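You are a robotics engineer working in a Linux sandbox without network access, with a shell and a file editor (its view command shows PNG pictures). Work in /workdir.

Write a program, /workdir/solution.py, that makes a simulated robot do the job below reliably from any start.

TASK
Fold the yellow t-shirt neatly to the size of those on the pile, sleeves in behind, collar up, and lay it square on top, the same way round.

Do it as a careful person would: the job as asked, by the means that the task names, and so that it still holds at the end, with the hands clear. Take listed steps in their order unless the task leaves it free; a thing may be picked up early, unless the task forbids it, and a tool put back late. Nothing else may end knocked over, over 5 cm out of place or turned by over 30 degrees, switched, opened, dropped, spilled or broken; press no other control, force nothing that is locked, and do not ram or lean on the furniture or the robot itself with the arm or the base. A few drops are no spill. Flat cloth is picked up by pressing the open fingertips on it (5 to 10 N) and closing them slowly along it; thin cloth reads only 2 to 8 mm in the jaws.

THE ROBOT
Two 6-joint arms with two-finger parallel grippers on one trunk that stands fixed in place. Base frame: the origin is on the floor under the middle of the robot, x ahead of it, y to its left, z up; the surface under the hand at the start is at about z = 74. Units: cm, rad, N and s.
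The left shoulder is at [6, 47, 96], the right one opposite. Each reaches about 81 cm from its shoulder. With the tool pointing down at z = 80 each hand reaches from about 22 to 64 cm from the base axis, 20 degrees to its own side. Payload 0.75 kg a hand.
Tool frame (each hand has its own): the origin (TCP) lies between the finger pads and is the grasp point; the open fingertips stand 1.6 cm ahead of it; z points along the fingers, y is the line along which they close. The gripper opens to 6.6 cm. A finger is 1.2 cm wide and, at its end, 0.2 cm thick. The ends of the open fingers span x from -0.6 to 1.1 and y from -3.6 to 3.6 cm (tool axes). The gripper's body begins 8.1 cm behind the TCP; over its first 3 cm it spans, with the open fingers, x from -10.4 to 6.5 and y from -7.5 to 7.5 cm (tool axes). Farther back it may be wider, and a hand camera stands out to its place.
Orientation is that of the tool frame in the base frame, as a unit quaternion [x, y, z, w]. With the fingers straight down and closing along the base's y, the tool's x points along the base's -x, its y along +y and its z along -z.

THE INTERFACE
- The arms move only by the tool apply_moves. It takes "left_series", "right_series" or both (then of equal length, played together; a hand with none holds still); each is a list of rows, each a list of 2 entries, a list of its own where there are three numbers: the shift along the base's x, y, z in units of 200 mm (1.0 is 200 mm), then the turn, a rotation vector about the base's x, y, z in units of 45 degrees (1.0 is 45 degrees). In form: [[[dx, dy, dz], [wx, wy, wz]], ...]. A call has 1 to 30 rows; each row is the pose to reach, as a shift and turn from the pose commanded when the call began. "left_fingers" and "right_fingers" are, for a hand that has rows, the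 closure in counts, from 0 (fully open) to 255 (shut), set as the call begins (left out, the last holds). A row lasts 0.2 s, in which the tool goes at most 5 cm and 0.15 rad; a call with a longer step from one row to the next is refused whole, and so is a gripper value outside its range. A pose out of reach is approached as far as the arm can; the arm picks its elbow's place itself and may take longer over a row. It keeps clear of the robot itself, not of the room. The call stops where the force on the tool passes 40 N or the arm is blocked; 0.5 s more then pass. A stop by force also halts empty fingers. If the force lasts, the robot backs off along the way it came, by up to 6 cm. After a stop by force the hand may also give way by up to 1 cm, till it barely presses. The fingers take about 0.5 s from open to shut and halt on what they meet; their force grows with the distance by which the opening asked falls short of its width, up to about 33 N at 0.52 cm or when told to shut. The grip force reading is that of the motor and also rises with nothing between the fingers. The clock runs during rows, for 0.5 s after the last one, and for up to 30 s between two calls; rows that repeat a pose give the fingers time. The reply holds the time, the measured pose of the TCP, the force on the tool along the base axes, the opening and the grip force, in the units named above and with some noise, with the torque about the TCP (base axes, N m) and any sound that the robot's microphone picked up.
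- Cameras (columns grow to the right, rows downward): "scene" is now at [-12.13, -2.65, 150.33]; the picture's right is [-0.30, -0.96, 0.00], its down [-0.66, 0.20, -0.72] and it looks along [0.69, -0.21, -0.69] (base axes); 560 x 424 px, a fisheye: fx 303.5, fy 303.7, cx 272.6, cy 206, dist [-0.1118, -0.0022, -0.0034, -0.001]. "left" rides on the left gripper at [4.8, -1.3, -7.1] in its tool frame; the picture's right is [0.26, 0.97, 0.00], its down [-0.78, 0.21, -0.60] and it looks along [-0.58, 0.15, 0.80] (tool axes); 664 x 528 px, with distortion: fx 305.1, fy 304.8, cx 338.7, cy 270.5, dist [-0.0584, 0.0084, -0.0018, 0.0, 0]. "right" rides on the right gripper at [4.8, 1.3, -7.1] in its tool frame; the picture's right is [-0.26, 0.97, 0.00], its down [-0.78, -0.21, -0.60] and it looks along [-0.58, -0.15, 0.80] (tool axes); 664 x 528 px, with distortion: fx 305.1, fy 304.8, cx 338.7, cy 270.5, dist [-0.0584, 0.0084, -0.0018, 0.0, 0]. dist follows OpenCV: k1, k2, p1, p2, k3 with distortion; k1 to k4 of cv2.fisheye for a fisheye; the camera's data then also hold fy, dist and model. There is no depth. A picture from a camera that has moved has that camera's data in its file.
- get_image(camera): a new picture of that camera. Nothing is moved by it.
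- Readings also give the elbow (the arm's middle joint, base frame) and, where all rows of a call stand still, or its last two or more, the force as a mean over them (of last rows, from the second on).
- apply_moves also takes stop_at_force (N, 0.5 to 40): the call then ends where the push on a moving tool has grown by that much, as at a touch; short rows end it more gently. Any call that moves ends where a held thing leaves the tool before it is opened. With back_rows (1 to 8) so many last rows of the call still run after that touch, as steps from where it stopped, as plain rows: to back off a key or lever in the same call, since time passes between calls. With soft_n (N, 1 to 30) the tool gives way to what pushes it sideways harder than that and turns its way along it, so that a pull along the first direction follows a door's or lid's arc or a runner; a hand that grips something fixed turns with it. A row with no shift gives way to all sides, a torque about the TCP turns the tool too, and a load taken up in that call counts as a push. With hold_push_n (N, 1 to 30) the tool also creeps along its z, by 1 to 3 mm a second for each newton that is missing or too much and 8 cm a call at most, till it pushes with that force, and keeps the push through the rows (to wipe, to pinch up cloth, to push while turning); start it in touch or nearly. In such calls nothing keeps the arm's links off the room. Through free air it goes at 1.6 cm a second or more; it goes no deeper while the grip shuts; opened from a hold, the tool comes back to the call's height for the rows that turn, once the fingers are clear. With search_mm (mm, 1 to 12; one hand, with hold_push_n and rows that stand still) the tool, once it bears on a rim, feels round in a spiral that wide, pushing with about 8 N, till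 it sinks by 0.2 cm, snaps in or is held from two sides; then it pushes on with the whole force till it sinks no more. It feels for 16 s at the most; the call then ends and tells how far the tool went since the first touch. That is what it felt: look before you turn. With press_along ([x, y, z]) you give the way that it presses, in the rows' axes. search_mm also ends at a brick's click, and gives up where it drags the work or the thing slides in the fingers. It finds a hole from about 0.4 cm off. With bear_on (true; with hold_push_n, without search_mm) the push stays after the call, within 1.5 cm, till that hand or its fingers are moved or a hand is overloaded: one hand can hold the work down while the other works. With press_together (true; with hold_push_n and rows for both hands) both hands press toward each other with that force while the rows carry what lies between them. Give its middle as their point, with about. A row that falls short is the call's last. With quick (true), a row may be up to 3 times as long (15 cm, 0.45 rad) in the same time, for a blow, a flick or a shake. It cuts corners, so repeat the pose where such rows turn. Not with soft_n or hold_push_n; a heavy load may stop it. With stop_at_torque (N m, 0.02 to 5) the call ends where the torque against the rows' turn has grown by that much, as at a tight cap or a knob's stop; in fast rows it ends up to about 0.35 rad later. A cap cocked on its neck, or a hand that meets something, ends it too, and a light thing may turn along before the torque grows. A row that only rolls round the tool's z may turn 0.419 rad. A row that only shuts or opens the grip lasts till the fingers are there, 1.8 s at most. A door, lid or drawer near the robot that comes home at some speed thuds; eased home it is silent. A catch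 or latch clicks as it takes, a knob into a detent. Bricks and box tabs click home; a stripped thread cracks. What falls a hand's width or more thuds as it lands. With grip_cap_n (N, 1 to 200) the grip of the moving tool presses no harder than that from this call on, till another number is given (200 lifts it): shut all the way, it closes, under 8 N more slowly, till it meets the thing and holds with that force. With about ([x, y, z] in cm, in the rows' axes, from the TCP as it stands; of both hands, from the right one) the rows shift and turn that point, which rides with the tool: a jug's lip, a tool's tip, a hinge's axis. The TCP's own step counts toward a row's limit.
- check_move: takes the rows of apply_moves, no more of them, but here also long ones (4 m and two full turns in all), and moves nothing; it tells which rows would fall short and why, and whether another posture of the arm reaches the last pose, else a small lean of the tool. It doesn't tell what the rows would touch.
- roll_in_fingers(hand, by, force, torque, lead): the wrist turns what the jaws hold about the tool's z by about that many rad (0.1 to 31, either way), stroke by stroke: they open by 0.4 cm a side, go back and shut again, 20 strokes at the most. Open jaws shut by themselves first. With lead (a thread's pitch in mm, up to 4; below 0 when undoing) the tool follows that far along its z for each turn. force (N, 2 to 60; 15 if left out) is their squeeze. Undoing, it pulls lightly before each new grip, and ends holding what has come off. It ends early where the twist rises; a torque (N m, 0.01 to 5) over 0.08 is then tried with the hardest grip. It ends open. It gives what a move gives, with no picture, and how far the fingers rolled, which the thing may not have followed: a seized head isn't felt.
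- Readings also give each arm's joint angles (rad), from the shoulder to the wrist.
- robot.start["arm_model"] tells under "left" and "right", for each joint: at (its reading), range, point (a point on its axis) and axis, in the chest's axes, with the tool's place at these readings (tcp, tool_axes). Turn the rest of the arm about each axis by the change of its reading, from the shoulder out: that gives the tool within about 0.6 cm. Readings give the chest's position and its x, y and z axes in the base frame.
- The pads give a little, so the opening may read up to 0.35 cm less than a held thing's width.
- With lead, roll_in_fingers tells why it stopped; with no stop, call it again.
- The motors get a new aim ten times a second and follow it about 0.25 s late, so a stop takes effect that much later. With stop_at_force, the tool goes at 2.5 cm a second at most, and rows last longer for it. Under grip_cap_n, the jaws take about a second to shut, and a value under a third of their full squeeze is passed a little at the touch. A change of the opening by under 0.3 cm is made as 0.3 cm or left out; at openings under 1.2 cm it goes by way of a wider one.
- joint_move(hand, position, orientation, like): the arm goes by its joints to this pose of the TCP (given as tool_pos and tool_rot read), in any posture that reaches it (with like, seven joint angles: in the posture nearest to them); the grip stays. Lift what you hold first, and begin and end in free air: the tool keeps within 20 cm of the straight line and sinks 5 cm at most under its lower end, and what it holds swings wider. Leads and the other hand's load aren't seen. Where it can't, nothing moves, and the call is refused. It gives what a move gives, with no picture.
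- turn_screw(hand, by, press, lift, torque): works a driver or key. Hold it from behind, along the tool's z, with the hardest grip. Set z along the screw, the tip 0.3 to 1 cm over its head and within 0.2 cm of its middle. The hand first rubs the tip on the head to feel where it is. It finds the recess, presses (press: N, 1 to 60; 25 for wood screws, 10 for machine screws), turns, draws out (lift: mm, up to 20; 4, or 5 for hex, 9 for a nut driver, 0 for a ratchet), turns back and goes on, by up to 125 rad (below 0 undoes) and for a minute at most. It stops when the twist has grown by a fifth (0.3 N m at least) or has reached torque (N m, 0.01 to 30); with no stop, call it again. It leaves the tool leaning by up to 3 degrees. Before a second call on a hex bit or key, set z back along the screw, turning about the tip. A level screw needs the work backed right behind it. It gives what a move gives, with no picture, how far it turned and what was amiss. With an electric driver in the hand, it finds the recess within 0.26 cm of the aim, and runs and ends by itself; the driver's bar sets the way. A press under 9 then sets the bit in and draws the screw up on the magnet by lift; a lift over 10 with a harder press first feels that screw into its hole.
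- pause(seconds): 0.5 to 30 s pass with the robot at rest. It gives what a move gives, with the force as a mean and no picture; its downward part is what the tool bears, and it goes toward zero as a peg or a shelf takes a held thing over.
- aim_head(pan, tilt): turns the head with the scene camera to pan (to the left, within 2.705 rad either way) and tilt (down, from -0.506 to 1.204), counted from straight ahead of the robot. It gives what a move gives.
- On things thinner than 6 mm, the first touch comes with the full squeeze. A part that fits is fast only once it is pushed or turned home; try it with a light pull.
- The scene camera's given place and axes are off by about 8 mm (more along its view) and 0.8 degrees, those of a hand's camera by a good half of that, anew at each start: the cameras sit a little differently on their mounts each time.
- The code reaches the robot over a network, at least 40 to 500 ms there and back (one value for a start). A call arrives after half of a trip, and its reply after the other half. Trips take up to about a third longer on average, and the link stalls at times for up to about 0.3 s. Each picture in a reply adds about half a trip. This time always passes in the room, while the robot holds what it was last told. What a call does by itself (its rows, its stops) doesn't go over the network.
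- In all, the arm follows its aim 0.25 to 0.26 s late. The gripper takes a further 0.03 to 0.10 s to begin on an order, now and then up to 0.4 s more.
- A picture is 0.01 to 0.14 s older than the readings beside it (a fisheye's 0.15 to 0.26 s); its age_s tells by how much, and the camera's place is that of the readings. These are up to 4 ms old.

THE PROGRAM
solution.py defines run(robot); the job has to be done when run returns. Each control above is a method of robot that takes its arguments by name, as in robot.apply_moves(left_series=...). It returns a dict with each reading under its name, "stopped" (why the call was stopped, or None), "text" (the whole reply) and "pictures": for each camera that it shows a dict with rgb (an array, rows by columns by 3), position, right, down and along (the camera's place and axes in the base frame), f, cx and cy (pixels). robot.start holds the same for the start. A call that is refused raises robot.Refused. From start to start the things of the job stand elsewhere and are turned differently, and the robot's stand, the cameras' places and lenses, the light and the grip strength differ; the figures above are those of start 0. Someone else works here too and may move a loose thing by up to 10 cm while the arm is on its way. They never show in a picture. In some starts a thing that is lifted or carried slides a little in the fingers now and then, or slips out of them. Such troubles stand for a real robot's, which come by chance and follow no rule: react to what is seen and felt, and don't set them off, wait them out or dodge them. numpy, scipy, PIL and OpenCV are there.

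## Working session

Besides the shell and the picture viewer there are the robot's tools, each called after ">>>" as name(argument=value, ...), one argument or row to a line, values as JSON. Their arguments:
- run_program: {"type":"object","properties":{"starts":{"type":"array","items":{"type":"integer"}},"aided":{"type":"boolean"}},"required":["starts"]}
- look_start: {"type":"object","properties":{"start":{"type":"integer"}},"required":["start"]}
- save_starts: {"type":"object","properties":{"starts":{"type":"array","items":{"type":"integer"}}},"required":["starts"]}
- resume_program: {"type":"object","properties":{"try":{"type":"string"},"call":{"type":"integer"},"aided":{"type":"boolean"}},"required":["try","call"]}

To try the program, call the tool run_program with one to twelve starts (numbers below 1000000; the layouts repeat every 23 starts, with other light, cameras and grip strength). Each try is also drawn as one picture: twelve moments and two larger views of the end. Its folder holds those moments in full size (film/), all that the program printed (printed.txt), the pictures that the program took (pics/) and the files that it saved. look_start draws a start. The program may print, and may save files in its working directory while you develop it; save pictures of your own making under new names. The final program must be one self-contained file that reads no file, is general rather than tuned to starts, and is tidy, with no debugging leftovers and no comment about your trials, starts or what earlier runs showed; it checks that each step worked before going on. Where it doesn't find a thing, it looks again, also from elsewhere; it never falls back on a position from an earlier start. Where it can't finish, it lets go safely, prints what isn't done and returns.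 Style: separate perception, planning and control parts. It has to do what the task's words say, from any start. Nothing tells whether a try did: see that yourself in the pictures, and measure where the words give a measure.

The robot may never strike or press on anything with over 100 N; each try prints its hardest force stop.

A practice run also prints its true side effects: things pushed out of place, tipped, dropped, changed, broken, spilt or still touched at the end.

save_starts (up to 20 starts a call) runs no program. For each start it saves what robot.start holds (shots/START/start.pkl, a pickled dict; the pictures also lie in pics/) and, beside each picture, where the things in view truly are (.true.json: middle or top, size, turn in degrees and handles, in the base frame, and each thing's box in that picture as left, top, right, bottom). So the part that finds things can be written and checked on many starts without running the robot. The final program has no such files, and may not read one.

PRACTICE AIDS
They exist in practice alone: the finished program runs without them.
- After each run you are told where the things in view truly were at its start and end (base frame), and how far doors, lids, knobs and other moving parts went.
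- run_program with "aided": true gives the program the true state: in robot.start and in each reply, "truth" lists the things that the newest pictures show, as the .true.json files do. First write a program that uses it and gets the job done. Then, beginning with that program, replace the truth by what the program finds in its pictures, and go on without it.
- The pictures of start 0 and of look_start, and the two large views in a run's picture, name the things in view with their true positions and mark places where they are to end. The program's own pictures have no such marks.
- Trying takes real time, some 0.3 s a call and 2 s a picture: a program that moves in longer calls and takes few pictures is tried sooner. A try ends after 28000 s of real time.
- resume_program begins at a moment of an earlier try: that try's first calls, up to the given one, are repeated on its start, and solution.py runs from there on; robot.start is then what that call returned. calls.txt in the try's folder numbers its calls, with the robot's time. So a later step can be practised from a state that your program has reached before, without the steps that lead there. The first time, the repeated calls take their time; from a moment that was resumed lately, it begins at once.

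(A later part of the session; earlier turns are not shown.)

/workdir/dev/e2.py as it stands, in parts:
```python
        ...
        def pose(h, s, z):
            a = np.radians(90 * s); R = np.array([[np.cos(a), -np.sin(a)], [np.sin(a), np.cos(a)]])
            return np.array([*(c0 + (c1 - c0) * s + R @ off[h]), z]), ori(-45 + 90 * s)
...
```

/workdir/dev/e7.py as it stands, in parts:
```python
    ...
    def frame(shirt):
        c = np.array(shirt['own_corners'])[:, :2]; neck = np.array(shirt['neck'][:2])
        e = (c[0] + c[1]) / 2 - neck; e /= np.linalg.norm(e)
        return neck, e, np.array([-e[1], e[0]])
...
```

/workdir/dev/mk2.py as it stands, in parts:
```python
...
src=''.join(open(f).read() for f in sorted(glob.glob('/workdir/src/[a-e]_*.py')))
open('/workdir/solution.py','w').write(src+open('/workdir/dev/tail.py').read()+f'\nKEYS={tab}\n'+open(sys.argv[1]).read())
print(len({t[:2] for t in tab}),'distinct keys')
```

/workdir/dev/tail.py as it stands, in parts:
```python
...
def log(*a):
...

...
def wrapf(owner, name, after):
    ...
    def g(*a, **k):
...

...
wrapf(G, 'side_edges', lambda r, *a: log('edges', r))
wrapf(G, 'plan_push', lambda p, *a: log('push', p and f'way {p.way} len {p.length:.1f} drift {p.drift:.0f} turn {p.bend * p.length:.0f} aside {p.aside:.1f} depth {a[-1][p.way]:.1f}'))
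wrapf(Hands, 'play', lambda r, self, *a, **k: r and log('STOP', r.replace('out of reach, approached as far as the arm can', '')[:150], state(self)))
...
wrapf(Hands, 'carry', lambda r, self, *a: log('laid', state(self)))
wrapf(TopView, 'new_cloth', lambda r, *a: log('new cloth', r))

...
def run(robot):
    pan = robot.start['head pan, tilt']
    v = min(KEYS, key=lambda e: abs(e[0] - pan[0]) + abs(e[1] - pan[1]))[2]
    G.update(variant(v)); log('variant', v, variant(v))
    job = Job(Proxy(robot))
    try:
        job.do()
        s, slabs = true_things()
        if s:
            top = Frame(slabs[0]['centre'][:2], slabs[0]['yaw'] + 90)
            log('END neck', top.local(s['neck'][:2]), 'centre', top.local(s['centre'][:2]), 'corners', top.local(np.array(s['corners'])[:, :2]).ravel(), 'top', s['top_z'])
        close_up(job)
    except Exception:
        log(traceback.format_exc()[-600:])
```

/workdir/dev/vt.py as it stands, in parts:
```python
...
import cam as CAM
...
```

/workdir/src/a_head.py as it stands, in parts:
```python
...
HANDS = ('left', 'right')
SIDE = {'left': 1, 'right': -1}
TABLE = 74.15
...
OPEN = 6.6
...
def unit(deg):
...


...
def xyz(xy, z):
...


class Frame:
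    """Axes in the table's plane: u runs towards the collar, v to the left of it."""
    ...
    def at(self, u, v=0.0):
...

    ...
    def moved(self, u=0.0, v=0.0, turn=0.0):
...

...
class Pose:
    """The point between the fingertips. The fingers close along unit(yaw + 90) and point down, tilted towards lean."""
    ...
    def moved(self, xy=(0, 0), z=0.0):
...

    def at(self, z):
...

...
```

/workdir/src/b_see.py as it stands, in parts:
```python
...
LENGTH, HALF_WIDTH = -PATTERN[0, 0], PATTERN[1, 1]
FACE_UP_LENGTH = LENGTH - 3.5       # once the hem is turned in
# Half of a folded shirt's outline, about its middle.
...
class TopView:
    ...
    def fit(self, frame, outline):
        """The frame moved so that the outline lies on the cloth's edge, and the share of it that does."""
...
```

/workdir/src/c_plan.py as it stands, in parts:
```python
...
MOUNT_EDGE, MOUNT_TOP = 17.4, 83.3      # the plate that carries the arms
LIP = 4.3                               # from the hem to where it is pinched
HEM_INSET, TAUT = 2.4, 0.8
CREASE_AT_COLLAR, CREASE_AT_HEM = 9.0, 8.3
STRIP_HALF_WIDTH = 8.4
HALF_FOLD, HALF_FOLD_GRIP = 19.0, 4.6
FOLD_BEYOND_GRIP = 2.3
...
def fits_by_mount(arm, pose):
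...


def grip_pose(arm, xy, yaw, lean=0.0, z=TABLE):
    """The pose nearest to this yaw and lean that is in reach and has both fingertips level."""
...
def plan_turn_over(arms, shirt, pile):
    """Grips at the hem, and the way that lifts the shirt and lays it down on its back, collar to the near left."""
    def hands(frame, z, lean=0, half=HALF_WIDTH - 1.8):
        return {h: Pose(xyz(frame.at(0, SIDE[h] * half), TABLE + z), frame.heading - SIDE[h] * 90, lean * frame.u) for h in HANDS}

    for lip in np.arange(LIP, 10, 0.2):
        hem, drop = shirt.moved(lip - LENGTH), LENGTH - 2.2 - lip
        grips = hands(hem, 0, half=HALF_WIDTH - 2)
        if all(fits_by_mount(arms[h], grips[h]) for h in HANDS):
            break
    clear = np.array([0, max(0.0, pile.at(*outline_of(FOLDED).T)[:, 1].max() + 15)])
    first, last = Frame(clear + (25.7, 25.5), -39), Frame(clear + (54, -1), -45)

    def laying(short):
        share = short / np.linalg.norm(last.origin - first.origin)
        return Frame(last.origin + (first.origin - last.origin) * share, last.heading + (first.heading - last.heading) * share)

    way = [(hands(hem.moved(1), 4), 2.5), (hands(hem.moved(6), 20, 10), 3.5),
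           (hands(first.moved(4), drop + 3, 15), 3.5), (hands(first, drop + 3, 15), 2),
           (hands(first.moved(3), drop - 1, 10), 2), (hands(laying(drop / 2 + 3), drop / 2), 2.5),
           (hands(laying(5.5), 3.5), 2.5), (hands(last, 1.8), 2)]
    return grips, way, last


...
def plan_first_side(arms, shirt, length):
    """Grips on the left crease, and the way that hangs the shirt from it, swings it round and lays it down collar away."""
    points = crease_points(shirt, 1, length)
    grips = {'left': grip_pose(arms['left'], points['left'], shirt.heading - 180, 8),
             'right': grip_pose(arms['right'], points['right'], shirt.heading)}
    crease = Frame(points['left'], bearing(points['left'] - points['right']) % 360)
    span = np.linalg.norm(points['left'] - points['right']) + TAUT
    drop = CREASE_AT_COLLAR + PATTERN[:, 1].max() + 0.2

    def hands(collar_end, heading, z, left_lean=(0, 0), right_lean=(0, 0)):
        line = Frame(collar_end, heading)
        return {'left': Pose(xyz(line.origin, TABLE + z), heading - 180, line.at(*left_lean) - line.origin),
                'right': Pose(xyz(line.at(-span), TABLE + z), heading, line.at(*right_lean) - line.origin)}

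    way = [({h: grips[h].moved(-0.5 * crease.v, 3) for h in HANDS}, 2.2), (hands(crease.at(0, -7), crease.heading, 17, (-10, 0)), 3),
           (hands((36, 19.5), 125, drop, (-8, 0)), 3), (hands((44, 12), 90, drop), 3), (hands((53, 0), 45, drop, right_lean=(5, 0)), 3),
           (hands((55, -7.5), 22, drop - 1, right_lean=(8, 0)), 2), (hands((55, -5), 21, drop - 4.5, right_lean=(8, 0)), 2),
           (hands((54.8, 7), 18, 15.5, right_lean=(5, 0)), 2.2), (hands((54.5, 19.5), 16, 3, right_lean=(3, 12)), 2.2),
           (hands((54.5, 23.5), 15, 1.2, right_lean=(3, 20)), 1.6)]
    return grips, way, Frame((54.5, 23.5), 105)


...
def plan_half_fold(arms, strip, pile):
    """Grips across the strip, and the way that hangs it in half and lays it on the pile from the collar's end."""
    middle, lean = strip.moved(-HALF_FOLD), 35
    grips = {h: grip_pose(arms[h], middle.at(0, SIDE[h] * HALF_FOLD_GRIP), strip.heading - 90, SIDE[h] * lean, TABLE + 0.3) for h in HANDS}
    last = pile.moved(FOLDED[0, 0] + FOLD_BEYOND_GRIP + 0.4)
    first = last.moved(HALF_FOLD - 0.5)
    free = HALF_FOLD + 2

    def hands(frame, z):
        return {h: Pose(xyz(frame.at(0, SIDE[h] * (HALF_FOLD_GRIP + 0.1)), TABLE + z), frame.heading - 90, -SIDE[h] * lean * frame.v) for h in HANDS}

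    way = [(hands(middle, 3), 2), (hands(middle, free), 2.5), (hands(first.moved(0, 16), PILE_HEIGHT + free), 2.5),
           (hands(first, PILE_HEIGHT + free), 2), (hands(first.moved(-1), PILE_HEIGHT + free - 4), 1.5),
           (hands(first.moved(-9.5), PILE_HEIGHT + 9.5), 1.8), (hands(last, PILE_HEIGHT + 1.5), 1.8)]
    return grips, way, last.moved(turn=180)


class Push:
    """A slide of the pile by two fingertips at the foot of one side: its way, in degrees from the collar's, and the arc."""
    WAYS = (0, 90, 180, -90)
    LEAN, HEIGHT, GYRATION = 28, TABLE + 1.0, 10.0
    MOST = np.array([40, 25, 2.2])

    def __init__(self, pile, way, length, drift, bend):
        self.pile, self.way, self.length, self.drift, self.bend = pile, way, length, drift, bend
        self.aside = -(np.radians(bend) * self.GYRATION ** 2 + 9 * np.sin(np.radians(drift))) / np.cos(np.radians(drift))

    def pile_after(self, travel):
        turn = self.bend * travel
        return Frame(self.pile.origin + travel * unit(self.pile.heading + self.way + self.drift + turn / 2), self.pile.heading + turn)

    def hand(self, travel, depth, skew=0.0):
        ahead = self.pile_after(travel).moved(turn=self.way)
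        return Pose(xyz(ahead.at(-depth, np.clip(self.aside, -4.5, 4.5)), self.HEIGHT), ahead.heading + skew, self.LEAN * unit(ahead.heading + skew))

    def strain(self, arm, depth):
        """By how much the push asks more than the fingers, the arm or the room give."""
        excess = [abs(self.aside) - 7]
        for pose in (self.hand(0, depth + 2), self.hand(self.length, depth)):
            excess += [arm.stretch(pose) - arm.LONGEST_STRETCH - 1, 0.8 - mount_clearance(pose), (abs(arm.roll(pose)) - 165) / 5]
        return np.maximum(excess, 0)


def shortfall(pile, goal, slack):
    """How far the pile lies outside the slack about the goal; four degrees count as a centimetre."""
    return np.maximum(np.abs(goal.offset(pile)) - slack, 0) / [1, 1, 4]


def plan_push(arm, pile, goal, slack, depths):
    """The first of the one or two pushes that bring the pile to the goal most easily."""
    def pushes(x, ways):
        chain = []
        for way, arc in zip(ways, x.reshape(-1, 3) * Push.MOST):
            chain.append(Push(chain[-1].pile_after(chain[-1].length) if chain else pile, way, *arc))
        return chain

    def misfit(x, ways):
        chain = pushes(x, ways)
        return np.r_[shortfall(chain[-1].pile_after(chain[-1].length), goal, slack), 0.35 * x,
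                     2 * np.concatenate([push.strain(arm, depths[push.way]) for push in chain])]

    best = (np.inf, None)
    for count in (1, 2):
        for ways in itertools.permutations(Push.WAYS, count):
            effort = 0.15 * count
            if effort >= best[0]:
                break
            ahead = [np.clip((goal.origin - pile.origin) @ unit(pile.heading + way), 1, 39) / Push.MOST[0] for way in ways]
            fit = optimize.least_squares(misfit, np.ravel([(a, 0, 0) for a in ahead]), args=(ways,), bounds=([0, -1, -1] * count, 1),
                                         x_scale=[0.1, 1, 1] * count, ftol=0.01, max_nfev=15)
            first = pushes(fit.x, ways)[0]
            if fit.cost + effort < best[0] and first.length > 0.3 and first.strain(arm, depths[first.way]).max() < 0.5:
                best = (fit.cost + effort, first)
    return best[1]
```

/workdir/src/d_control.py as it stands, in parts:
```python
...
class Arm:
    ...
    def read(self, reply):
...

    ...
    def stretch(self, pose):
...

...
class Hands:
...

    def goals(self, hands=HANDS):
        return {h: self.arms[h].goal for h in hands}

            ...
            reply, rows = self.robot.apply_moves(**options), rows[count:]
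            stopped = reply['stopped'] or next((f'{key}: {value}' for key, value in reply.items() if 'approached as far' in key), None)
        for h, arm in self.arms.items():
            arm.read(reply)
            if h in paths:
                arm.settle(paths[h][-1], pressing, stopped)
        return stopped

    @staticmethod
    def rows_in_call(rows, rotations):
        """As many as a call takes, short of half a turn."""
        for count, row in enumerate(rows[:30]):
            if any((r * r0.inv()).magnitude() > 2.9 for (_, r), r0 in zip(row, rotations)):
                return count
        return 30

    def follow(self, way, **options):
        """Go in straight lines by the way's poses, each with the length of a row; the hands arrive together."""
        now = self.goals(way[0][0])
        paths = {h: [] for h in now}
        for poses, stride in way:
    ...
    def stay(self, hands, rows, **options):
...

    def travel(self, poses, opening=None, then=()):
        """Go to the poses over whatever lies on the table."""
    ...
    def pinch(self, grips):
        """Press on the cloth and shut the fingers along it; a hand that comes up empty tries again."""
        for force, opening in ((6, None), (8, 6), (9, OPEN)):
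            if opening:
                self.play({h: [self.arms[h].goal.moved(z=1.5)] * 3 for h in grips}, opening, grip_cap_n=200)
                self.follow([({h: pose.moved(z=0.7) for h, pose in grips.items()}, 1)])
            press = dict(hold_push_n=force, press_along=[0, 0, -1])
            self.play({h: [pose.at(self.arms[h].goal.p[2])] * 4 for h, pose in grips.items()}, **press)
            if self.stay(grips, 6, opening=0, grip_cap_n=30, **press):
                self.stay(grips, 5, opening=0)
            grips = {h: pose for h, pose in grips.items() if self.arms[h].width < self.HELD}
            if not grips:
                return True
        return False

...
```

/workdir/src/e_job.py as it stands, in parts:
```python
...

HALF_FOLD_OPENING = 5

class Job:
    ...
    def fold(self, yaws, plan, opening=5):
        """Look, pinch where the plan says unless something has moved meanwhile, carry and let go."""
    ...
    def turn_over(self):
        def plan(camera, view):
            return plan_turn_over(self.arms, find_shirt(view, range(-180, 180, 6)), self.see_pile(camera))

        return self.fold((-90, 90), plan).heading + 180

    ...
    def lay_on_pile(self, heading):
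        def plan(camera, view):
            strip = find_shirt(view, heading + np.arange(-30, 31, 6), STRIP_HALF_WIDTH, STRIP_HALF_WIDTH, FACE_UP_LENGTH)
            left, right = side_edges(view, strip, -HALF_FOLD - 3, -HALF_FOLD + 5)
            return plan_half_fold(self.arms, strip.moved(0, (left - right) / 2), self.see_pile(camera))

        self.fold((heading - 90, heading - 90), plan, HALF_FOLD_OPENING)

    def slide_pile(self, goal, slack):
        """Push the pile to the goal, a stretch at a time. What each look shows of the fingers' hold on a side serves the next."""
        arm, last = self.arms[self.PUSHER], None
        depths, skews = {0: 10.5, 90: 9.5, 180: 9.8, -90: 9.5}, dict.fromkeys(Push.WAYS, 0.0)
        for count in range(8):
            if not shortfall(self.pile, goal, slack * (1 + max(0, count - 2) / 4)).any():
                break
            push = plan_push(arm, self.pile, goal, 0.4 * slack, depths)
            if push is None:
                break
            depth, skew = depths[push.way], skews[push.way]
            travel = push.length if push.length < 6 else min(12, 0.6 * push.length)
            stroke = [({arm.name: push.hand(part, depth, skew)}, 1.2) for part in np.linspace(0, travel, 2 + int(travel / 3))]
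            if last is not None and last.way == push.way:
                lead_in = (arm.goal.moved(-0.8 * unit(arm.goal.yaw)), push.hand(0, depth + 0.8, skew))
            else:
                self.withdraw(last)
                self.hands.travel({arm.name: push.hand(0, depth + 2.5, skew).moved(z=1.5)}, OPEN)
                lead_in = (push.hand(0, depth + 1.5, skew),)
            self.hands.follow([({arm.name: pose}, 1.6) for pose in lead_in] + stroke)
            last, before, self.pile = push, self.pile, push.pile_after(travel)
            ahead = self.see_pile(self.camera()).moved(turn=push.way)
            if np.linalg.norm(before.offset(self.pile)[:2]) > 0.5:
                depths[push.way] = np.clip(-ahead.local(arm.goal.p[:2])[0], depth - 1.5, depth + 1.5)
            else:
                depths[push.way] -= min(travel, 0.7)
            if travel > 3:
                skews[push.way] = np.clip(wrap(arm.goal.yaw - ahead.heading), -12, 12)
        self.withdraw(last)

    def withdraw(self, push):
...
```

View /workdir/m.png

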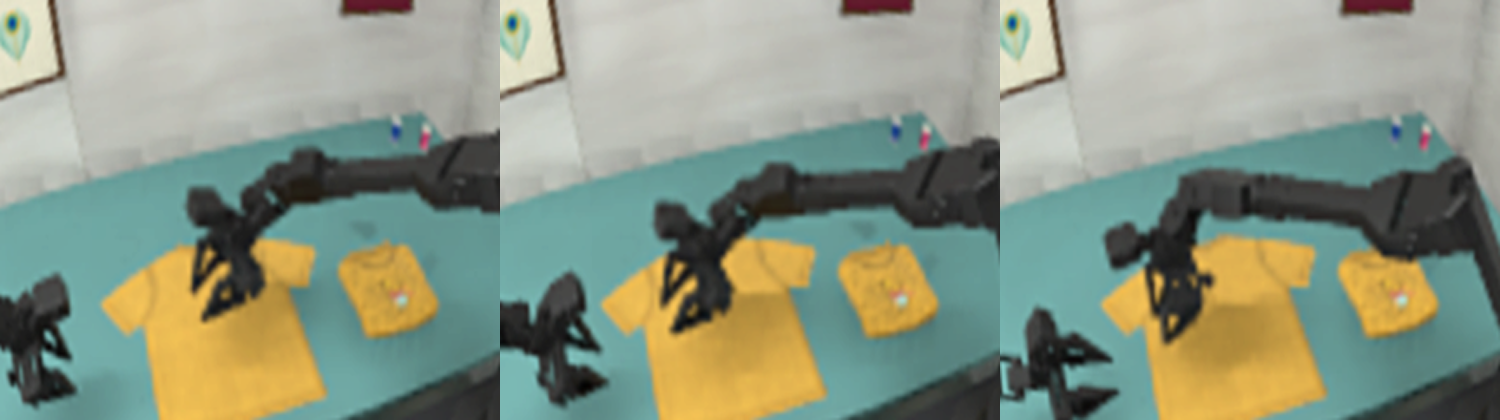

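```bash
cd /workdir; python - <<'EOF'
import re
def sub(f, a, b, n=1):
    s=open(f).read(); assert s.count(a)>=1, (f,a); open(f,'w').write(s.replace(a,b))
P='src/c_plan.py'; J='src/e_job.py'; B='src/b_see.py'
sub(B,"FACE_UP_LENGTH = LENGTH - 3.5       # once the hem is turned in","FACE_UP_LENGTH = LENGTH - 0.7")
sub(P,"""LIP = 4.3                               # from the hem to where it is pinched
HEM_INSET, TAUT = 2.4, 0.8
CREASE_AT_COLLAR, CREASE_AT_HEM = 9.0, 8.3""","""CORNER = (-90, 1.5, 13, 3)
HEM_INSET, TAUT = 3.0, 0.3
CREASE_AT_COLLAR, CREASE_AT_HEM = 8.5, 8.2""")
sub(P,"HALF_FOLD, HALF_FOLD_GRIP = 19.0, 4.6","HALF_FOLD, HALF_FOLD_GRIP = 19.5, 5.0")
sub(P,"""    def hands(frame, z, lean=0, half=HALF_WIDTH - 1.8):
        return {h: Pose(xyz(frame.at(0, SIDE[h] * half), TABLE + z), frame.heading - SIDE[h] * 90, lean * frame.u) for h in HANDS}

    for lip in np.arange(LIP, 10, 0.2):
        hem, drop = shirt.moved(lip - LENGTH), LENGTH - 2.2 - lip
        grips = hands(hem, 0, half=HALF_WIDTH - 2)
        if all(fits_by_mount(arms[h], grips[h]) for h in HANDS):
            break
""","""    turn, lip, aside, opening = CORNER
    half = aside + 0.2 - 0.35 * opening * np.cos(np.radians(turn))

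    def hands(frame, z, lean=0):
        return {h: Pose(xyz(frame.at(0, SIDE[h] * half), TABLE + z), frame.heading + SIDE[h] * turn, lean * frame.u) for h in HANDS}

    hem, drop = shirt.moved(lip - LENGTH), LENGTH - 1.5 - lip
    grips = {h: grip_pose(arms[h], hem.at(0, SIDE[h] * aside), hem.heading + SIDE[h] * turn) for h in HANDS}
""")
sub(P,"first, last = Frame(clear + (25.7, 25.5), -39), Frame(clear + (54, -1), -45)","first, last = Frame(clear + (25, 26.5), -39), Frame(clear + (55.5, -2), -45)")
sub(P,"way = [(hands(hem.moved(1), 4), 2.5), (hands(hem.moved(6), 20, 10), 3.5),","way = [(hands(hem.moved(3), 4), 2.5), (hands(hem.moved(8), 20, 10), 3.5),")
sub(P,"""(hands((55, -7.5), 22, drop - 1, right_lean=(8, 0)), 2), (hands((55, -5), 21, drop - 4.5, right_lean=(8, 0)), 2),
           (hands((54.8, 7), 18, 15.5, right_lean=(5, 0)), 2.2), (hands((54.5, 19.5), 16, 3, right_lean=(3, 12)), 2.2),
           (hands((54.5, 23.5), 15, 1.2, right_lean=(3, 20)), 1.6)]
    return grips, way, Frame((54.5, 23.5), 105)""","""(hands((57, -7), 21, drop - 1, right_lean=(8, 0)), 2), (hands((57, -4.5), 20, drop - 4.5, right_lean=(8, 0)), 2),
           (hands((57, 7), 18, 15.5, right_lean=(5, 0)), 2.2), (hands((57, 19.5), 16, 3, right_lean=(3, 12)), 2.2),
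           (hands((57, 23.5), 15, 1.2, right_lean=(3, 20)), 1.6)]
    return grips, way, Frame((57, 23.5), 105)""")
sub(P,"strip.heading - 90, SIDE[h] * lean, TABLE + 0.3)","strip.heading - SIDE[h] * 90, lean, TABLE + 0.3)")
sub(P,"TABLE + z), frame.heading - 90, -SIDE[h] * lean * frame.v)","TABLE + z), frame.heading - SIDE[h] * 90, -SIDE[h] * lean * frame.v)")
sub(P,"""    LEAN, HEIGHT, GYRATION = 28, TABLE + 1.0, 10.0
    MOST = np.array([40, 25, 2.2])""","""    LEANS, HEIGHT, GYRATION = (32, 26, 20, 14, 8), TABLE + 0.8, 10.0
    MOST = np.array([40, 12, 2.2])""")
sub(P,"self.pile, self.way, self.length, self.drift, self.bend = pile, way, length, drift, bend","self.pile, self.way, self.length, self.drift, self.bend, self.lean = pile, way, length, drift, bend, self.LEANS[-1]")
sub(P,"self.LEAN * unit(ahead.heading + skew)","self.lean * unit(ahead.heading + skew)")
sub(P,"""        return np.maximum(excess, 0)

""","""        return np.maximum(excess, 0)

    def leant(self, arm, depth):
        \"\"\"The push with the fingers leaning as far as they may, which keeps them off the upper shirts.\"\"\"
        least = self.strain(arm, depth).max()
        for self.lean in self.LEANS:
            if self.strain(arm, depth).max() <= least:
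                return self

""")
sub(P,"arm.stretch(pose) - arm.LONGEST_STRETCH - 1,","arm.stretch(pose) - arm.LONGEST_STRETCH,")
sub(P,"best = (fit.cost + effort, first)","best = (fit.cost + effort, first.leant(arm, depths[first.way]))")
sub(J,"return self.fold((-90, 90), plan).heading + 180","return self.fold((CORNER[0], -CORNER[0]), plan, CORNER[3]).heading + 180")
sub(J,"self.fold((heading - 90, heading - 90), plan, HALF_FOLD_OPENING)","self.fold((heading - 90, heading + 90), plan, HALF_FOLD_OPENING)")
sub(J,"HALF_FOLD_OPENING = 5","HALF_FOLD_OPENING = 5.5")
sub(J,"""            stroke = [({arm.name: push.hand(part, depth, skew)}, 1.2) for part in np.linspace(0, travel, 2 + int(travel / 3))]
            if last is not None and last.way == push.way:
                lead_in = (arm.goal.moved(-0.8 * unit(arm.goal.yaw)), push.hand(0, depth + 0.8, skew))
            else:
                self.withdraw(last)
                self.hands.travel({arm.name: push.hand(0, depth + 2.5, skew).moved(z=1.5)}, OPEN)
                lead_in = (push.hand(0, depth + 1.5, skew),)
            self.hands.follow([({arm.name: pose}, 1.6) for pose in lead_in] + stroke)
""","""            stroke = [push.hand(part, depth, skew) for part in np.linspace(0, travel, 2 + int(travel / 3))]
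            if last is not None and last.way == push.way:
                stroke = [arm.goal.moved(-1.0 * unit(arm.goal.yaw)), push.hand(0, depth + 1.0, skew)] + stroke
            else:
                self.withdraw(last)
                start = push.hand(0, depth + 2.2, skew)
                self.hands.travel({arm.name: start}, OPEN, [({arm.name: start.moved(-unit(start.yaw), 5)}, 4.5), ({arm.name: start}, 2)])
                self.hands.stay([arm.name], 5, **self.hands.pressing(PUSH_PRESS))
            self.hands.follow([({arm.name: pose.at(arm.goal.p[2])}, 1.2) for pose in stroke], **self.hands.pressing(PUSH_PRESS))
""")
sub(J,"HALF_FOLD_OPENING = 5.5","HALF_FOLD_OPENING = 5.5\nPUSH_PRESS = 2")
D='src/d_control.py'
sub(D,"""    def goals(self, hands=HANDS):""","""    @staticmethod
    def pressing(force):
        return dict(hold_push_n=force, press_along=[0, 0, -1])

    def goals(self, hands=HANDS):""")
sub(D,"press = dict(hold_push_n=force, press_along=[0, 0, -1])","press = self.pressing(force)")
T='dev/tail.py'
sub(T,"aside {p.aside:.1f} depth","aside {p.aside:.1f} lean {p.lean} depth")
sub(T,"wrapf(TopView, 'new_cloth', lambda r, *a: log('new cloth', r))","wrapf(TopView, 'new_cloth', lambda r, *a: r > 2 and log('new cloth', r))\nwrapf(Hands, 'follow', lambda r, self, way, **k: 'hold_push_n' in k and log('slid', self.arms['right'].pose.p, 'e', self.arms['right'].pose.p - way[-1][0]['right'].p, np.array(self.arms['right'].reply['right_ft_force'])))")
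sub(T,"log(traceback.format_exc()[-600:])","log('Traceback', traceback.format_exc()[-200:] if 'Trouble' in traceback.format_exc() else traceback.format_exc()[-700:])")
EOF
cd dev; cat dry.py | head -50; cat > w5.py <<'EOF'
USE_TRUTH = True
def variant(v):
    return dict(CORNER=[(-90, 1.5, 13, 3), (-90, 1.0, 13, 4), (-90, 2.2, 13, 3.5), (-90, 1.5, 13, 5), (-90, 0.5, 13, 5), (45, 2, 13, 4), (45, 1.2, 13.8, 4), (-45, 2, 13, 4),
                        (0, 1.5, 12.5, 4), (0, 1.5, 13.2, 3), (0, 2.5, 12.5, 4), (0, 1.5, 14, 5)][v])
EOF
python mk2.py w5.py 0 2 5 8 9 12 20 21 1 7 11 13
```

```text
"""dry run of all motions on an ideal robot; reports stretch, roll, joint limits, hand distances, time"""
from vt import *
C=pickle.load(open('calib.pkl','rb'))
class Fake:
    def __init__(s,st):
        s.start=st; s.r={k:v for k,v in st.items() if k!='pictures'}; s.r['stopped']=None; s.arms={h:Arm(h,st) for h in HANDS}; s.t=0; s.worst={}
        s.lim={h:np.array(st['arm_model'][h]['range'])[s.arms[h].joints] for h in HANDS}
    def apply_moves(s,**k):
        n=0
        for h in HANDS:
            rows=k.get(h+'_series')
            if h+'_fingers' in k: s.r[h+'_gripper_width']=0.4 if k[h+'_fingers']==255 else 5
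            if not rows: continue
            assert len(rows)<=30; n=len(rows)
            p0=np.array(s.r[h+'_tool_pos']); r0=Rot.from_quat(s.r[h+'_tool_rot']); a=s.arms[h]; pp,pr=p0,r0
            for d,w in rows:
                p=p0+20*np.array(d); r=Rot.from_rotvec(np.array(w)*np.pi/4)*r0
                assert np.linalg.norm(p-pp)<=5 and (r*pr.inv()).magnitude()<=.15; pp,pr=p,r
                pose=Pose.of_tool(p,r); a.angles=a.inverse(pose,a.angles)
                m=np.degrees(np.minimum(a.angles-s.lim[h][:,0],s.lim[h][:,1]-a.angles))
                for key,val in ((h[0]+'joint',(round(m.min()),int(m.argmin()))),(h[0]+'mount',(round(mount_clearance(pose),1),)),(h[0]+'reach',(round(60-a.stretch(pose),1),)),(h[0]+'lean',(-round(np.hypot(*pose.lean)),)),(h[0]+'q5',(round(abs(np.degrees(a.angles[4]))),))):
                    s.worst[key]=min(s.worst.get(key,(99,)),val)
            s.r[h+'_tool_pos']=p; s.r[h+'_tool_rot']=r.as_quat(); q=np.zeros(7); q[a.joints]=a.angles; s.r[h+'_joint angles']=q
        s.t+=0.2*n+0.7; return s.r
    def rep(s,tag):
        print(f'  {tag} t={s.t:.0f} cpu={time.process_time()-s.c:.1f}',' '.join(f'{k}:{",".join(map(str,v))}' for k,v in s.worst.items())); s.worst={}; s.c=time.process_time()
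Arm.FRICTION_LAG=np.zeros(6)
for s in map(int,sys.argv[1:]):
    f=Fake(pickle.load(open(f'/workdir/shots/{s}/start.pkl','rb'))); H=Hands(f); f.c=time.process_time(); print(s)
    T=C[s][1]; tp=max(T[1:],key=lambda t:t['centre'][2]); home=Frame(tp['centre'][:2],tp['yaw']+90)
    c=np.array(T[0]['own_corners'])[:,:2]; sh=Frame((c[0]+c[1])/2,bearing(c[1]-c[0])-90).moved(LENGTH)
    for p in tour_for_calibration(): H.follow([(p,4.5)],opening=0)
    f.rep('calib')
    def fold(tag,yaws,plan):
        H.travel(parked(dict(zip(HANDS,yaws))),5); g,way,end=plan; H.hover(g,5); H.pinch(g); print('    grips',[(x.p[:2].round(1),round(x.yaw),x.lean.round()) for x in g.values()]); H.carry(way); H.release(end.u); f.rep(tag); return end
    e=fold('flip',(-90,90),plan_turn_over(H.arms,sh,home))
    e=fold('A',(-40,140),plan_first_side(H.arms,e.moved(-32.7,0,180),35.7))
    s2=Frame(e.origin,15).moved(4.7,-7)
    fold('B',(10,10),plan_second_side(H.arms,s2,35.7))
    fold('half',(-80,-80),plan_half_fold(H.arms,s2,Frame((38,-18),-5)))
12 distinct keys
```

```bash
cd /workdir/dev; sed -i "s/fold('flip',(-90,90)/fold('flip',(CORNER[0],-CORNER[0])/; s/e.moved(-32.7,0,180),35.7/e.moved(-37,0,180),38.7/; s/s2,35.7/s2,38.7/; s/(-80,-80)/(-80,100)/; s/^Arm.FRICTION_LAG=np.zeros(6)/Arm.FRICTION_LAG=np.zeros(6)\nimport os; CORNER=eval(os.environ.get('CORNER',str(CORNER)))/" dry.py; python dry.py 0; CORNER='(0,1.5,12.5,4)' python dry.py 11 | head -4; CORNER='(45,2,13,4)' python dry.py 12 | head -4;  CORNER='(-45,2,13,4)' python dry.py 21 | head -4
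```

```text
0
  calib t=9 cpu=0.1 ljoint:28,1 lmount:14.9 lreach:5.7 llean:-65 lq5:52 rjoint:28,1 rmount:14.9 rreach:7.1 rlean:-65 rq5:52
    grips [(array([31.6,  2. ]), -90, array([ 0., -0.])), (array([ 31.6, -24. ]), 90, array([0., 0.]))]
  flip t=33 cpu=0.2 ljoint:1,1 lmount:6.7 lreach:1.1 llean:-65 lq5:28 rjoint:18,4 rmount:6.7 rreach:0.9 rlean:-65 rq5:35
    grips [(array([26.7, 14.8]), -45, array([ 6., -6.])), (array([48.8, -6.9]), 150, array([12., -7.]))]
  A t=61 cpu=0.3 ljoint:9,1 lmount:0.9 lreach:0.9 llean:-62 lq5:28 rjoint:4,1 rmount:2.3 rreach:0.9 rlean:-33 rq5:50
    grips [(array([61. ,  8.5]), 5, array([40.,  3.])), (array([31. ,  0.8]), 15, array([8., 2.]))]
  B t=82 cpu=0.2 ljoint:1,1 lmount:20.4 lreach:1.2 llean:-41 lq5:37 rjoint:13,1 rmount:4.8 rreach:1.1 rlean:-30 rq5:51
    grips [(array([43.2, 17.7]), -75, array([  9., -34.])), (array([45.8,  8.1]), 90, array([ 0., 41.]))]
  half t=106 cpu=0.2 ljoint:10,1 lmount:4.2 lreach:1.0 llean:-59 lq5:27 rjoint:3,1 rmount:1.8 rreach:1.0 rlean:-41 rq5:28
11
  calib t=9 cpu=0.1 ljoint:28,1 lmount:14.9 lreach:7.1 llean:-65 lq5:52 rjoint:28,1 rmount:14.9 rreach:6.0 rlean:-65 rq5:52
12
  calib t=9 cpu=0.1 ljoint:28,1 lmount:14.9 lreach:2.8 llean:-65 lq5:52 rjoint:28,1 rmount:14.9 rreach:7.1 rlean:-65 rq5:52
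    grips [(array([26.6,  2. ]), -90, array([ 0., -0.])), (array([ 26.6, -24. ]), 90, array([0., 0.]))]
  flip t=37 cpu=0.3 ljoint:1,1 lmount:1.7 lreach:1.1 llean:-65 lq5:29 rjoint:17,4 rmount:1.7 rreach:0.9 rlean:-65 rq5:30
21
  calib t=9 cpu=0.1 ljoint:28,1 lmount:14.9 lreach:7.1 llean:-65 lq5:52 rjoint:28,1 rmount:14.9 rreach:7.1 rlean:-65 rq5:52
    grips [(array([26.6, 17. ]), -90, array([ 0., -0.])), (array([26.6, -9. ]), 90, array([0., 0.]))]
  flip t=33 cpu=0.2 ljoint:1,1 lmount:1.7 lreach:1.1 llean:-65 lq5:29 rjoint:20,1 rmount:1.7 rreach:0.9 rlean:-65 rq5:46Traceback (most recent call last):
  File "/workdir/dev/dry.py", line 37, in <module>
    e=fold('flip',(CORNER[0],-CORNER[0]),plan_turn_over(H.arms,sh,home))
                                         ~~~~~~~~~~~~~~^^^^^^^^^^^^^^^^
  File "/workdir/src/c_plan.py", line 55, in plan_turn_over
    grips = {h: grip_pose(arms[h], hem.at(0, SIDE[h] * aside), hem.heading + SIDE[h] * turn) for h in HANDS}
                ~~~~~~~~~^^^^^^^^^^^^^^^^^^^^^^^^^^^^^^^^^^^^^^^^^^^^^^^^^^^^^^^^^^^^^^^^^^^
  File "/workdir/src/c_plan.py", line 43, in grip_pose
    raise Trouble(f'the {arm.name} hand cannot reach the cloth')
vt.Trouble: the left hand cannot reach the cloth
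```

```bash
cd /workdir/dev; sed -i "s/^import os; CORNER=/import os,vt; CORNER=vt.CORNER=/" dry.py; CORNER='(0,1.5,12.5,4)' python dry.py 11 | sed -n 3,4p; CORNER='(45,2,13,4)' python dry.py 12 | sed -n 3,4p;  CORNER='(-45,2,13,4)' python dry.py 21 | sed -n 3,4p
```

```text
    grips [(array([21.5, 27.3]), -2, array([-10.,   0.])), (array([20.5,  2.4]), -2, array([-10.,   0.]))]
  flip t=34 cpu=0.2 ljoint:1,1 lmount:1.3 lreach:1.1 llean:-65 lq5:30 rjoint:15,1 rmount:1.3 rreach:0.9 rlean:-65 rq5:51
    grips [(array([27.1,  2. ]), 45, array([0., 0.])), (array([ 27.1, -24. ]), -45, array([ 0., -0.]))]
  flip t=36 cpu=0.3 ljoint:1,1 lmount:2.3 lreach:1.1 llean:-65 lq5:29 rjoint:8,5 rmount:2.3 rreach:0.9 rlean:-65 rq5:31
    grips [(array([27.1, 17. ]), -45, array([ 0., -0.])), (array([27.1, -9. ]), 45, array([0., 0.]))]
  flip t=32 cpu=0.2 ljoint:1,1 lmount:2.3 lreach:1.1 llean:-65 lq5:29 rjoint:18,1 rmount:2.3 rreach:0.9 rlean:-65 rq5:46
```

>>> run_program(
  starts=[0,2,5,8,9,12,20,21,1,7,11,13],
  aided=true,
)

```text
start 0: the program ran to its end; ended at 224 s after 91 calls; force stops 0; side effects: none; picture: runs/024_start0/film.png
truly, at the start (base frame, cm): yellow t-shirt middle [50.6, -11.0, 74.2], its own corners (two of the hem, then the upper outer ends) [[30.1, -26.1, 74.2], [30.1, 4.1, 74.3], [60.7, 12.0, 74.3], [60.7, -34.0, 74.3]], the middle of its top edge [68.6, -11.0, 74.2], 100% lying open; folded yellow t-shirt middle [45.3, -44.9, 77.0], turned -90.0 degrees; folded yellow t-shirt middle [45.9, -45.5, 75.0], turned -93.0 degrees
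truly, at the end (base frame, cm): yellow t-shirt middle [43.0, -42.8, 79.3], its own corners (two of the hem, then the upper outer ends) [[48.4, -33.2, 75.8], [48.4, -51.3, 78.8], [48.9, -46.7, 78.2], [48.2, -42.1, 78.9]], the middle of its top edge [53.8, -42.6, 78.2], 34% lying open; folded yellow t-shirt middle [44.5, -42.3, 75.0], turned -92.0 degrees

start 2: the program ran to its end; ended at 155 s after 73 calls; force stops 0; side effects: hw pile was pushed out of place; hw pile is still touched; hw tee is still touched; picture: runs/024_start2/film.png
truly, at the start (base frame, cm): yellow t-shirt middle [50.6, 9.0, 74.2], its own corners (two of the hem, then the upper outer ends) [[30.1, -6.1, 74.2], [30.1, 24.1, 74.3], [60.7, 32.0, 74.3], [60.7, -14.0, 74.3]], the middle of its top edge [68.6, 9.0, 74.2], 100% lying open; folded yellow t-shirt middle [44.1, -27.0, 77.0], turned -72.0 degrees; folded yellow t-shirt middle [44.8, -27.1, 75.0], turned -74.0 degrees
truly, at the end (base frame, cm): yellow t-shirt middle [36.3, -23.2, 79.4], its own corners (two of the hem, then the upper outer ends) [[41.5, -12.7, 78.0], [43.4, -27.4, 78.9], [41.5, -19.4, 79.4], [42.1, -21.8, 78.4]], the middle of its top edge [45.7, -20.9, 77.7], 30% lying open; folded yellow t-shirt middle [35.6, -23.6, 77.0], turned -71.0 degrees; folded yellow t-shirt middle [36.0, -23.4, 75.0], turned -73.0 degrees

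start 5: the program ran to its end; ended at 175 s after 75 calls; force stops 0; side effects: none; picture: runs/024_start5/film.png
truly, at the start (base frame, cm): yellow t-shirt middle [45.6, 9.0, 74.2], its own corners (two of the hem, then the upper outer ends) [[25.1, -6.1, 74.2], [25.1, 24.1, 74.3], [55.7, 32.0, 74.3], [55.7, -14.0, 74.3]], the middle of its top edge [63.6, 9.0, 74.2], 100% lying open; folded yellow t-shirt middle [39.4, -26.5, 77.0], turned -60.0 degrees; folded yellow t-shirt middle [40.1, -26.8, 75.0], turned -63.0 degrees
truly, at the end (base frame, cm): yellow t-shirt middle [40.0, -26.9, 79.4], its own corners (two of the hem, then the upper outer ends) [[43.0, -14.9, 76.5], [49.6, -32.3, 77.8], [46.2, -23.2, 78.2], [42.8, -24.3, 78.9]], the middle of its top edge [48.7, -23.4, 78.2], 32% lying open; folded yellow t-shirt middle [39.6, -26.2, 77.0], turned -62.0 degrees; folded yellow t-shirt middle [40.2, -26.0, 75.0], turned -64.0 degrees

start 8: the program ran to its end; ended at 65 s after 38 calls; force stops 1, the hardest at 40 N; side effects: none; picture: runs/024_start8/film.png
truly, at the start (base frame, cm): yellow t-shirt middle [50.5, 13.2, 74.2], its own corners (two of the hem, then the upper outer ends) [[30.0, -1.9, 74.2], [29.9, 28.2, 74.2], [60.5, 36.3, 74.3], [60.7, -9.8, 74.3]], the middle of its top edge [68.5, 13.3, 74.2], 100% lying open; folded yellow t-shirt middle [49.7, -25.7, 77.0], turned -83.0 degrees; folded yellow t-shirt middle [50.4, -26.0, 75.0], turned -86.0 degrees
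truly, at the end (base frame, cm): yellow t-shirt middle [43.9, 12.8, 74.5], its own corners (two of the hem, then the upper outer ends) [[54.5, -3.5, 75.5], [54.2, 23.7, 76.3], [52.2, 34.0, 74.4], [23.4, 1.6, 73.2]], the middle of its top edge [31.9, 21.4, 74.2], 76% lying open; folded yellow t-shirt middle [49.7, -25.7, 77.0], turned -83.0 degrees; folded yellow t-shirt middle [50.4, -26.0, 75.0], turned -86.0 degrees

start 9: the program ran to its end; ended at 217 s after 100 calls; force stops 1, the hardest at 40 N; side effects: none; picture: runs/024_start9/film.png
truly, at the start (base frame, cm): yellow t-shirt middle [45.6, 4.0, 74.2], its own corners (two of the hem, then the upper outer ends) [[25.1, -11.1, 74.2], [25.1, 19.1, 74.3], [55.7, 27.0, 74.3], [55.7, -19.0, 74.3]], the middle of its top edge [63.6, 4.0, 74.2], 100% lying open; folded yellow t-shirt middle [39.4, -30.7, 77.0], turned -120.0 degrees; folded yellow t-shirt middle [39.0, -31.4, 75.0], turned -122.0 degrees
truly, at the end (base frame, cm): yellow t-shirt middle [37.6, -29.5, 79.2], its own corners (two of the hem, then the upper outer ends) [[48.4, -26.4, 76.1], [37.0, -43.4, 74.4], [41.7, -35.7, 79.1], [40.5, -31.4, 78.9]], the middle of its top edge [46.6, -31.6, 78.2], 33% lying open; folded yellow t-shirt middle [37.8, -30.0, 77.0], turned -116.0 degrees; folded yellow t-shirt middle [37.9, -30.3, 75.0], turned -116.0 degrees

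start 12: the program ran to its end; ended at 256 s after 118 calls; force stops 1, the hardest at 64 N; side effects: hw pile was pushed out of place; hw pile was pushed out of place; hw pile is still touched; hw tee is still touched; picture: runs/024_start12/film.png
truly, at the start (base frame, cm): yellow t-shirt middle [45.6, -11.0, 74.2], its own corners (two of the hem, then the upper outer ends) [[25.1, -26.1, 74.2], [25.1, 4.1, 74.3], [55.7, 12.0, 74.3], [55.7, -34.0, 74.3]], the middle of its top edge [63.6, -11.0, 74.2], 100% lying open; folded yellow t-shirt middle [35.1, -45.9, 77.0], turned -90.0 degrees; folded yellow t-shirt middle [35.7, -46.5, 75.0], turned -93.0 degrees
truly, at the end (base frame, cm): yellow t-shirt middle [23.5, -4.7, 78.2], its own corners (two of the hem, then the upper outer ends) [[24.0, 5.8, 74.8], [29.1, -14.9, 79.2], [29.0, -6.1, 77.2], [27.0, -4.2, 76.9]], the middle of its top edge [30.0, -2.2, 76.2], 27% lying open; folded yellow t-shirt middle [27.3, -16.8, 76.3], turned -86.0 degrees

start 20: the program ran to its end; ended at 213 s after 105 calls; force stops 0; side effects: none; picture: runs/024_start20/film.png
truly, at the start (base frame, cm): yellow t-shirt middle [45.6, -11.0, 74.2], its own corners (two of the hem, then the upper outer ends) [[25.1, -26.1, 74.2], [25.1, 4.1, 74.3], [55.7, 12.0, 74.3], [55.7, -34.0, 74.3]], the middle of its top edge [63.6, -11.0, 74.2], 100% lying open; folded yellow t-shirt middle [46.9, -47.7, 77.0], turned -92.0 degrees; folded yellow t-shirt middle [47.4, -48.4, 75.0], turned -94.0 degrees
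truly, at the end (base frame, cm): yellow t-shirt middle [45.0, -47.1, 78.9], its own corners (two of the hem, then the upper outer ends) [[51.5, -37.5, 74.6], [50.1, -56.6, 75.4], [54.4, -50.5, 76.4], [47.9, -43.8, 78.6]], the middle of its top edge [54.2, -45.3, 78.0], 35% lying open; folded yellow t-shirt middle [43.6, -47.2, 77.0], turned -86.0 degrees; folded yellow t-shirt middle [43.3, -46.3, 75.0], turned -86.0 degrees

start 21: the program ran to its end; ended at 167 s after 84 calls; force stops 2, the hardest at 44 N; side effects: none; picture: runs/024_start21/film.png
truly, at the start (base frame, cm): yellow t-shirt middle [45.6, 4.0, 74.2], its own corners (two of the hem, then the upper outer ends) [[25.1, -11.1, 74.2], [25.1, 19.1, 74.3], [55.7, 27.0, 74.3], [55.7, -19.0, 74.3]], the middle of its top edge [63.6, 4.0, 74.2], 100% lying open; folded yellow t-shirt middle [35.4, -27.4, 77.0], turned -100.0 degrees; folded yellow t-shirt middle [35.7, -28.2, 75.0], turned -103.0 degrees
truly, at the end (base frame, cm): yellow t-shirt middle [33.7, -27.7, 79.3], its own corners (two of the hem, then the upper outer ends) [[42.2, -19.9, 76.2], [39.3, -38.8, 77.8], [40.0, -26.8, 79.3], [36.6, -27.2, 79.3]], the middle of its top edge [44.1, -27.0, 78.2], 34% lying open; folded yellow t-shirt middle [34.2, -27.7, 77.0], turned -96.0 degrees; folded yellow t-shirt middle [34.6, -27.8, 75.0], turned -98.0 degrees

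start 1: the program ran to its end; ended at 185 s after 82 calls; force stops 1, the hardest at 48 N; side effects: none; picture: runs/024_start1/film.png
truly, at the start (base frame, cm): yellow t-shirt middle [40.6, -6.0, 74.2], its own corners (two of the hem, then the upper outer ends) [[20.1, -21.1, 74.2], [20.1, 9.1, 74.3], [50.7, 17.0, 74.3], [50.7, -29.0, 74.3]], the middle of its top edge [58.6, -6.0, 74.2], 100% lying open; folded yellow t-shirt middle [33.6, -38.9, 77.0], turned -92.0 degrees; folded yellow t-shirt middle [34.1, -39.6, 75.0], turned -95.0 degrees
truly, at the end (base frame, cm): yellow t-shirt middle [30.5, -39.1, 79.0], its own corners (two of the hem, then the upper outer ends) [[37.3, -29.2, 76.9], [37.3, -50.8, 74.8], [35.6, -41.4, 79.0], [35.4, -37.5, 79.5]], the middle of its top edge [41.3, -38.8, 77.5], 35% lying open; folded yellow t-shirt middle [30.7, -38.6, 77.0], turned -85.0 degrees; folded yellow t-shirt middle [31.5, -38.2, 75.0], turned -86.0 degrees

start 7: the program ran to its end; ended at 184 s after 85 calls; force stops 6, the hardest at 51 N; side effects: hw tee is still touched; picture: runs/024_start7/film.png
truly, at the start (base frame, cm): yellow t-shirt middle [40.6, -1.0, 74.2], its own corners (two of the hem, then the upper outer ends) [[20.1, -16.1, 74.2], [20.1, 14.1, 74.3], [50.7, 22.0, 74.3], [50.7, -24.0, 74.3]], the middle of its top edge [58.6, -1.0, 74.2], 100% lying open; folded yellow t-shirt middle [28.9, -31.0, 77.0], turned -90.0 degrees; folded yellow t-shirt middle [29.5, -31.7, 75.0], turned -93.0 degrees
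truly, at the end (base frame, cm): yellow t-shirt middle [42.0, -30.7, 91.9], its own corners (two of the hem, then the upper outer ends) [[40.1, -23.5, 79.9], [41.9, -39.0, 85.4], [40.9, -33.1, 85.8], [41.6, -28.6, 87.7]], the middle of its top edge [43.6, -31.4, 83.4], 13% lying open; folded yellow t-shirt middle [30.0, -30.0, 77.0], turned -92.0 degrees; folded yellow t-shirt middle [30.6, -30.4, 75.0], turned -94.0 degrees

start 11: the program ran to its end; ended at 132 s after 82 calls; force stops 0; side effects: hw tee is still touched; picture: runs/024_start11/film.png
truly, at the start (base frame, cm): yellow t-shirt middle [40.0, 14.1, 74.2], its own corners (two of the hem, then the upper outer ends) [[18.9, -0.1, 74.2], [20.1, 29.9, 74.3], [51.0, 36.7, 74.3], [49.2, -9.3, 74.3]], the middle of its top edge [58.0, 13.4, 74.2], 100% lying open; folded yellow t-shirt middle [31.2, -26.0, 77.0], turned -78.0 degrees; folded yellow t-shirt middle [31.9, -26.2, 75.0], turned -81.0 degrees
truly, at the end (base frame, cm): yellow t-shirt middle [44.7, 7.2, 74.5], its own corners (two of the hem, then the upper outer ends) [[44.5, -9.5, 75.9], [61.5, 9.3, 74.8], [49.9, 24.8, 74.1], [23.3, -1.2, 74.4]], the middle of its top edge [31.9, 18.3, 74.2], 82% lying open; folded yellow t-shirt middle [31.9, -26.2, 75.0], turned -81.0 degrees; folded yellow t-shirt middle [31.2, -26.0, 77.0], turned -78.0 degrees

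start 13: the program ran to its end; ended at 57 s after 35 calls; force stops 1, the hardest at 53 N; side effects: none; picture: runs/024_start13/film.png
truly, at the start (base frame, cm): yellow t-shirt middle [40.6, 9.0, 74.2], its own corners (two of the hem, then the upper outer ends) [[20.1, -6.1, 74.2], [20.1, 24.1, 74.3], [50.7, 32.0, 74.3], [50.7, -14.0, 74.3]], the middle of its top edge [58.6, 9.0, 74.2], 100% lying open; folded yellow t-shirt middle [39.4, -27.5, 77.0], turned -100.0 degrees; folded yellow t-shirt middle [39.7, -28.3, 75.0], turned -103.0 degrees
truly, at the end (base frame, cm): yellow t-shirt middle [38.9, 9.6, 74.2], its own corners (two of the hem, then the upper outer ends) [[17.9, -2.2, 74.2], [19.9, 24.2, 74.6], [50.0, 31.8, 74.1], [47.2, -14.0, 74.3]], the middle of its top edge [56.8, 8.4, 74.2], 100% lying open; folded yellow t-shirt middle [39.4, -27.5, 77.0], turned -100.0 degrees; folded yellow t-shirt middle [39.7, -28.3, 75.0], turned -103.0 degrees
```

```bash
cd /workdir/dev; python st.py 024 12 0.8 1 2 3;  cd ..; for s in 0 1 2 5 7 8 9 11 12 13 20 21; do echo -n "$s: $(head -1 runs/024_start$s/log.txt | cut -d: -f2) "; grep pinch runs/024_start$s/log.txt | sed 's/.*pinch //; s/l \[.*w\([0-9.]*\) |.*w\([0-9.]*\)/\1 \2/' | tr '\n' ' '; grep -c STOP runs/024_start$s/log.txt; grep Trouble: runs/024_start$s/log.txt | cut -c1-200; done
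```

```text
0:  (-90, 1.5, 13, 3)} True 0.22 0.24 True 0.3 0.38 True 0.38 0.46 True 0.56 0.66 1
1:  (0, 1.5, 12.5, 4)} True 0.34 0.36 True 0.39 0.39 True 0.39 0.45 True 0.7 0.73 1
2:  (-90, 1.0, 13, 4)} True 0.26 0.26 True 0.39 0.44 True 0.47 0.42 True 0.57 0.55 1
<run_path>.Trouble: the pile is not in view
5:  (-90, 2.2, 13, 3.5)} True 0.75 0.34 True 0.34 0.65 True 0.44 0.41 True 0.82 0.54 0
7:  (0, 1.5, 13.2, 3)} True 0.26 0.31 True 0.34 0.6 True 0.36 0.47 True 0.68 0.62 7
<run_path>.Trouble: the shirt was not carried all the way (left hand out of reach, approached as far as the arm can: row 1 (row 1: the arm is stretched; short by 0.5 cm and 0.087 rad))
8:  (-90, 1.5, 13, 5)} True 0.39 0.23 False 0.43 0.0 1
<run_path>.Trouble: the shirt does not lie as it should
9:  (-90, 0.5, 13, 5)} True 0.28 0.32 True 0.68 0.44 True 0.44 0.4 True 0.6 0.56 2
11:  (0, 2.5, 12.5, 4)} True 0.34 0.34 False 0.4 0.0 False 0.43 0.0 False 0.43 0.0 False 0.4 0.0     raise Trouble('the cloth could not be pinched up') <run_path>.Trouble: the cloth could not be pinched up 1
<run_path>.Trouble: the cloth could not be pinched up
12:  (45, 2, 13, 4)} True 0.35 0.25 True 0.4 0.47 True 0.4 0.65 True 0.75 0.72 7
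13:  (0, 1.5, 14, 5)} False 0.23 0.0     raise Trouble('the cloth could not be pinched up') <run_path>.Trouble: the cloth could not be pinched up 4
<run_path>.Trouble: the cloth could not be pinched up
20:  (45, 1.2, 13.8, 4)} True 0.26 0.32 True 0.42 0.42 True 0.35 0.38 True 0.7 0.22 1
21:  (-45, 2, 13, 4)} True 0.3 0.32 True 0.35 0.64 True 0.39 0.32 True 0.64 0.69 2
```

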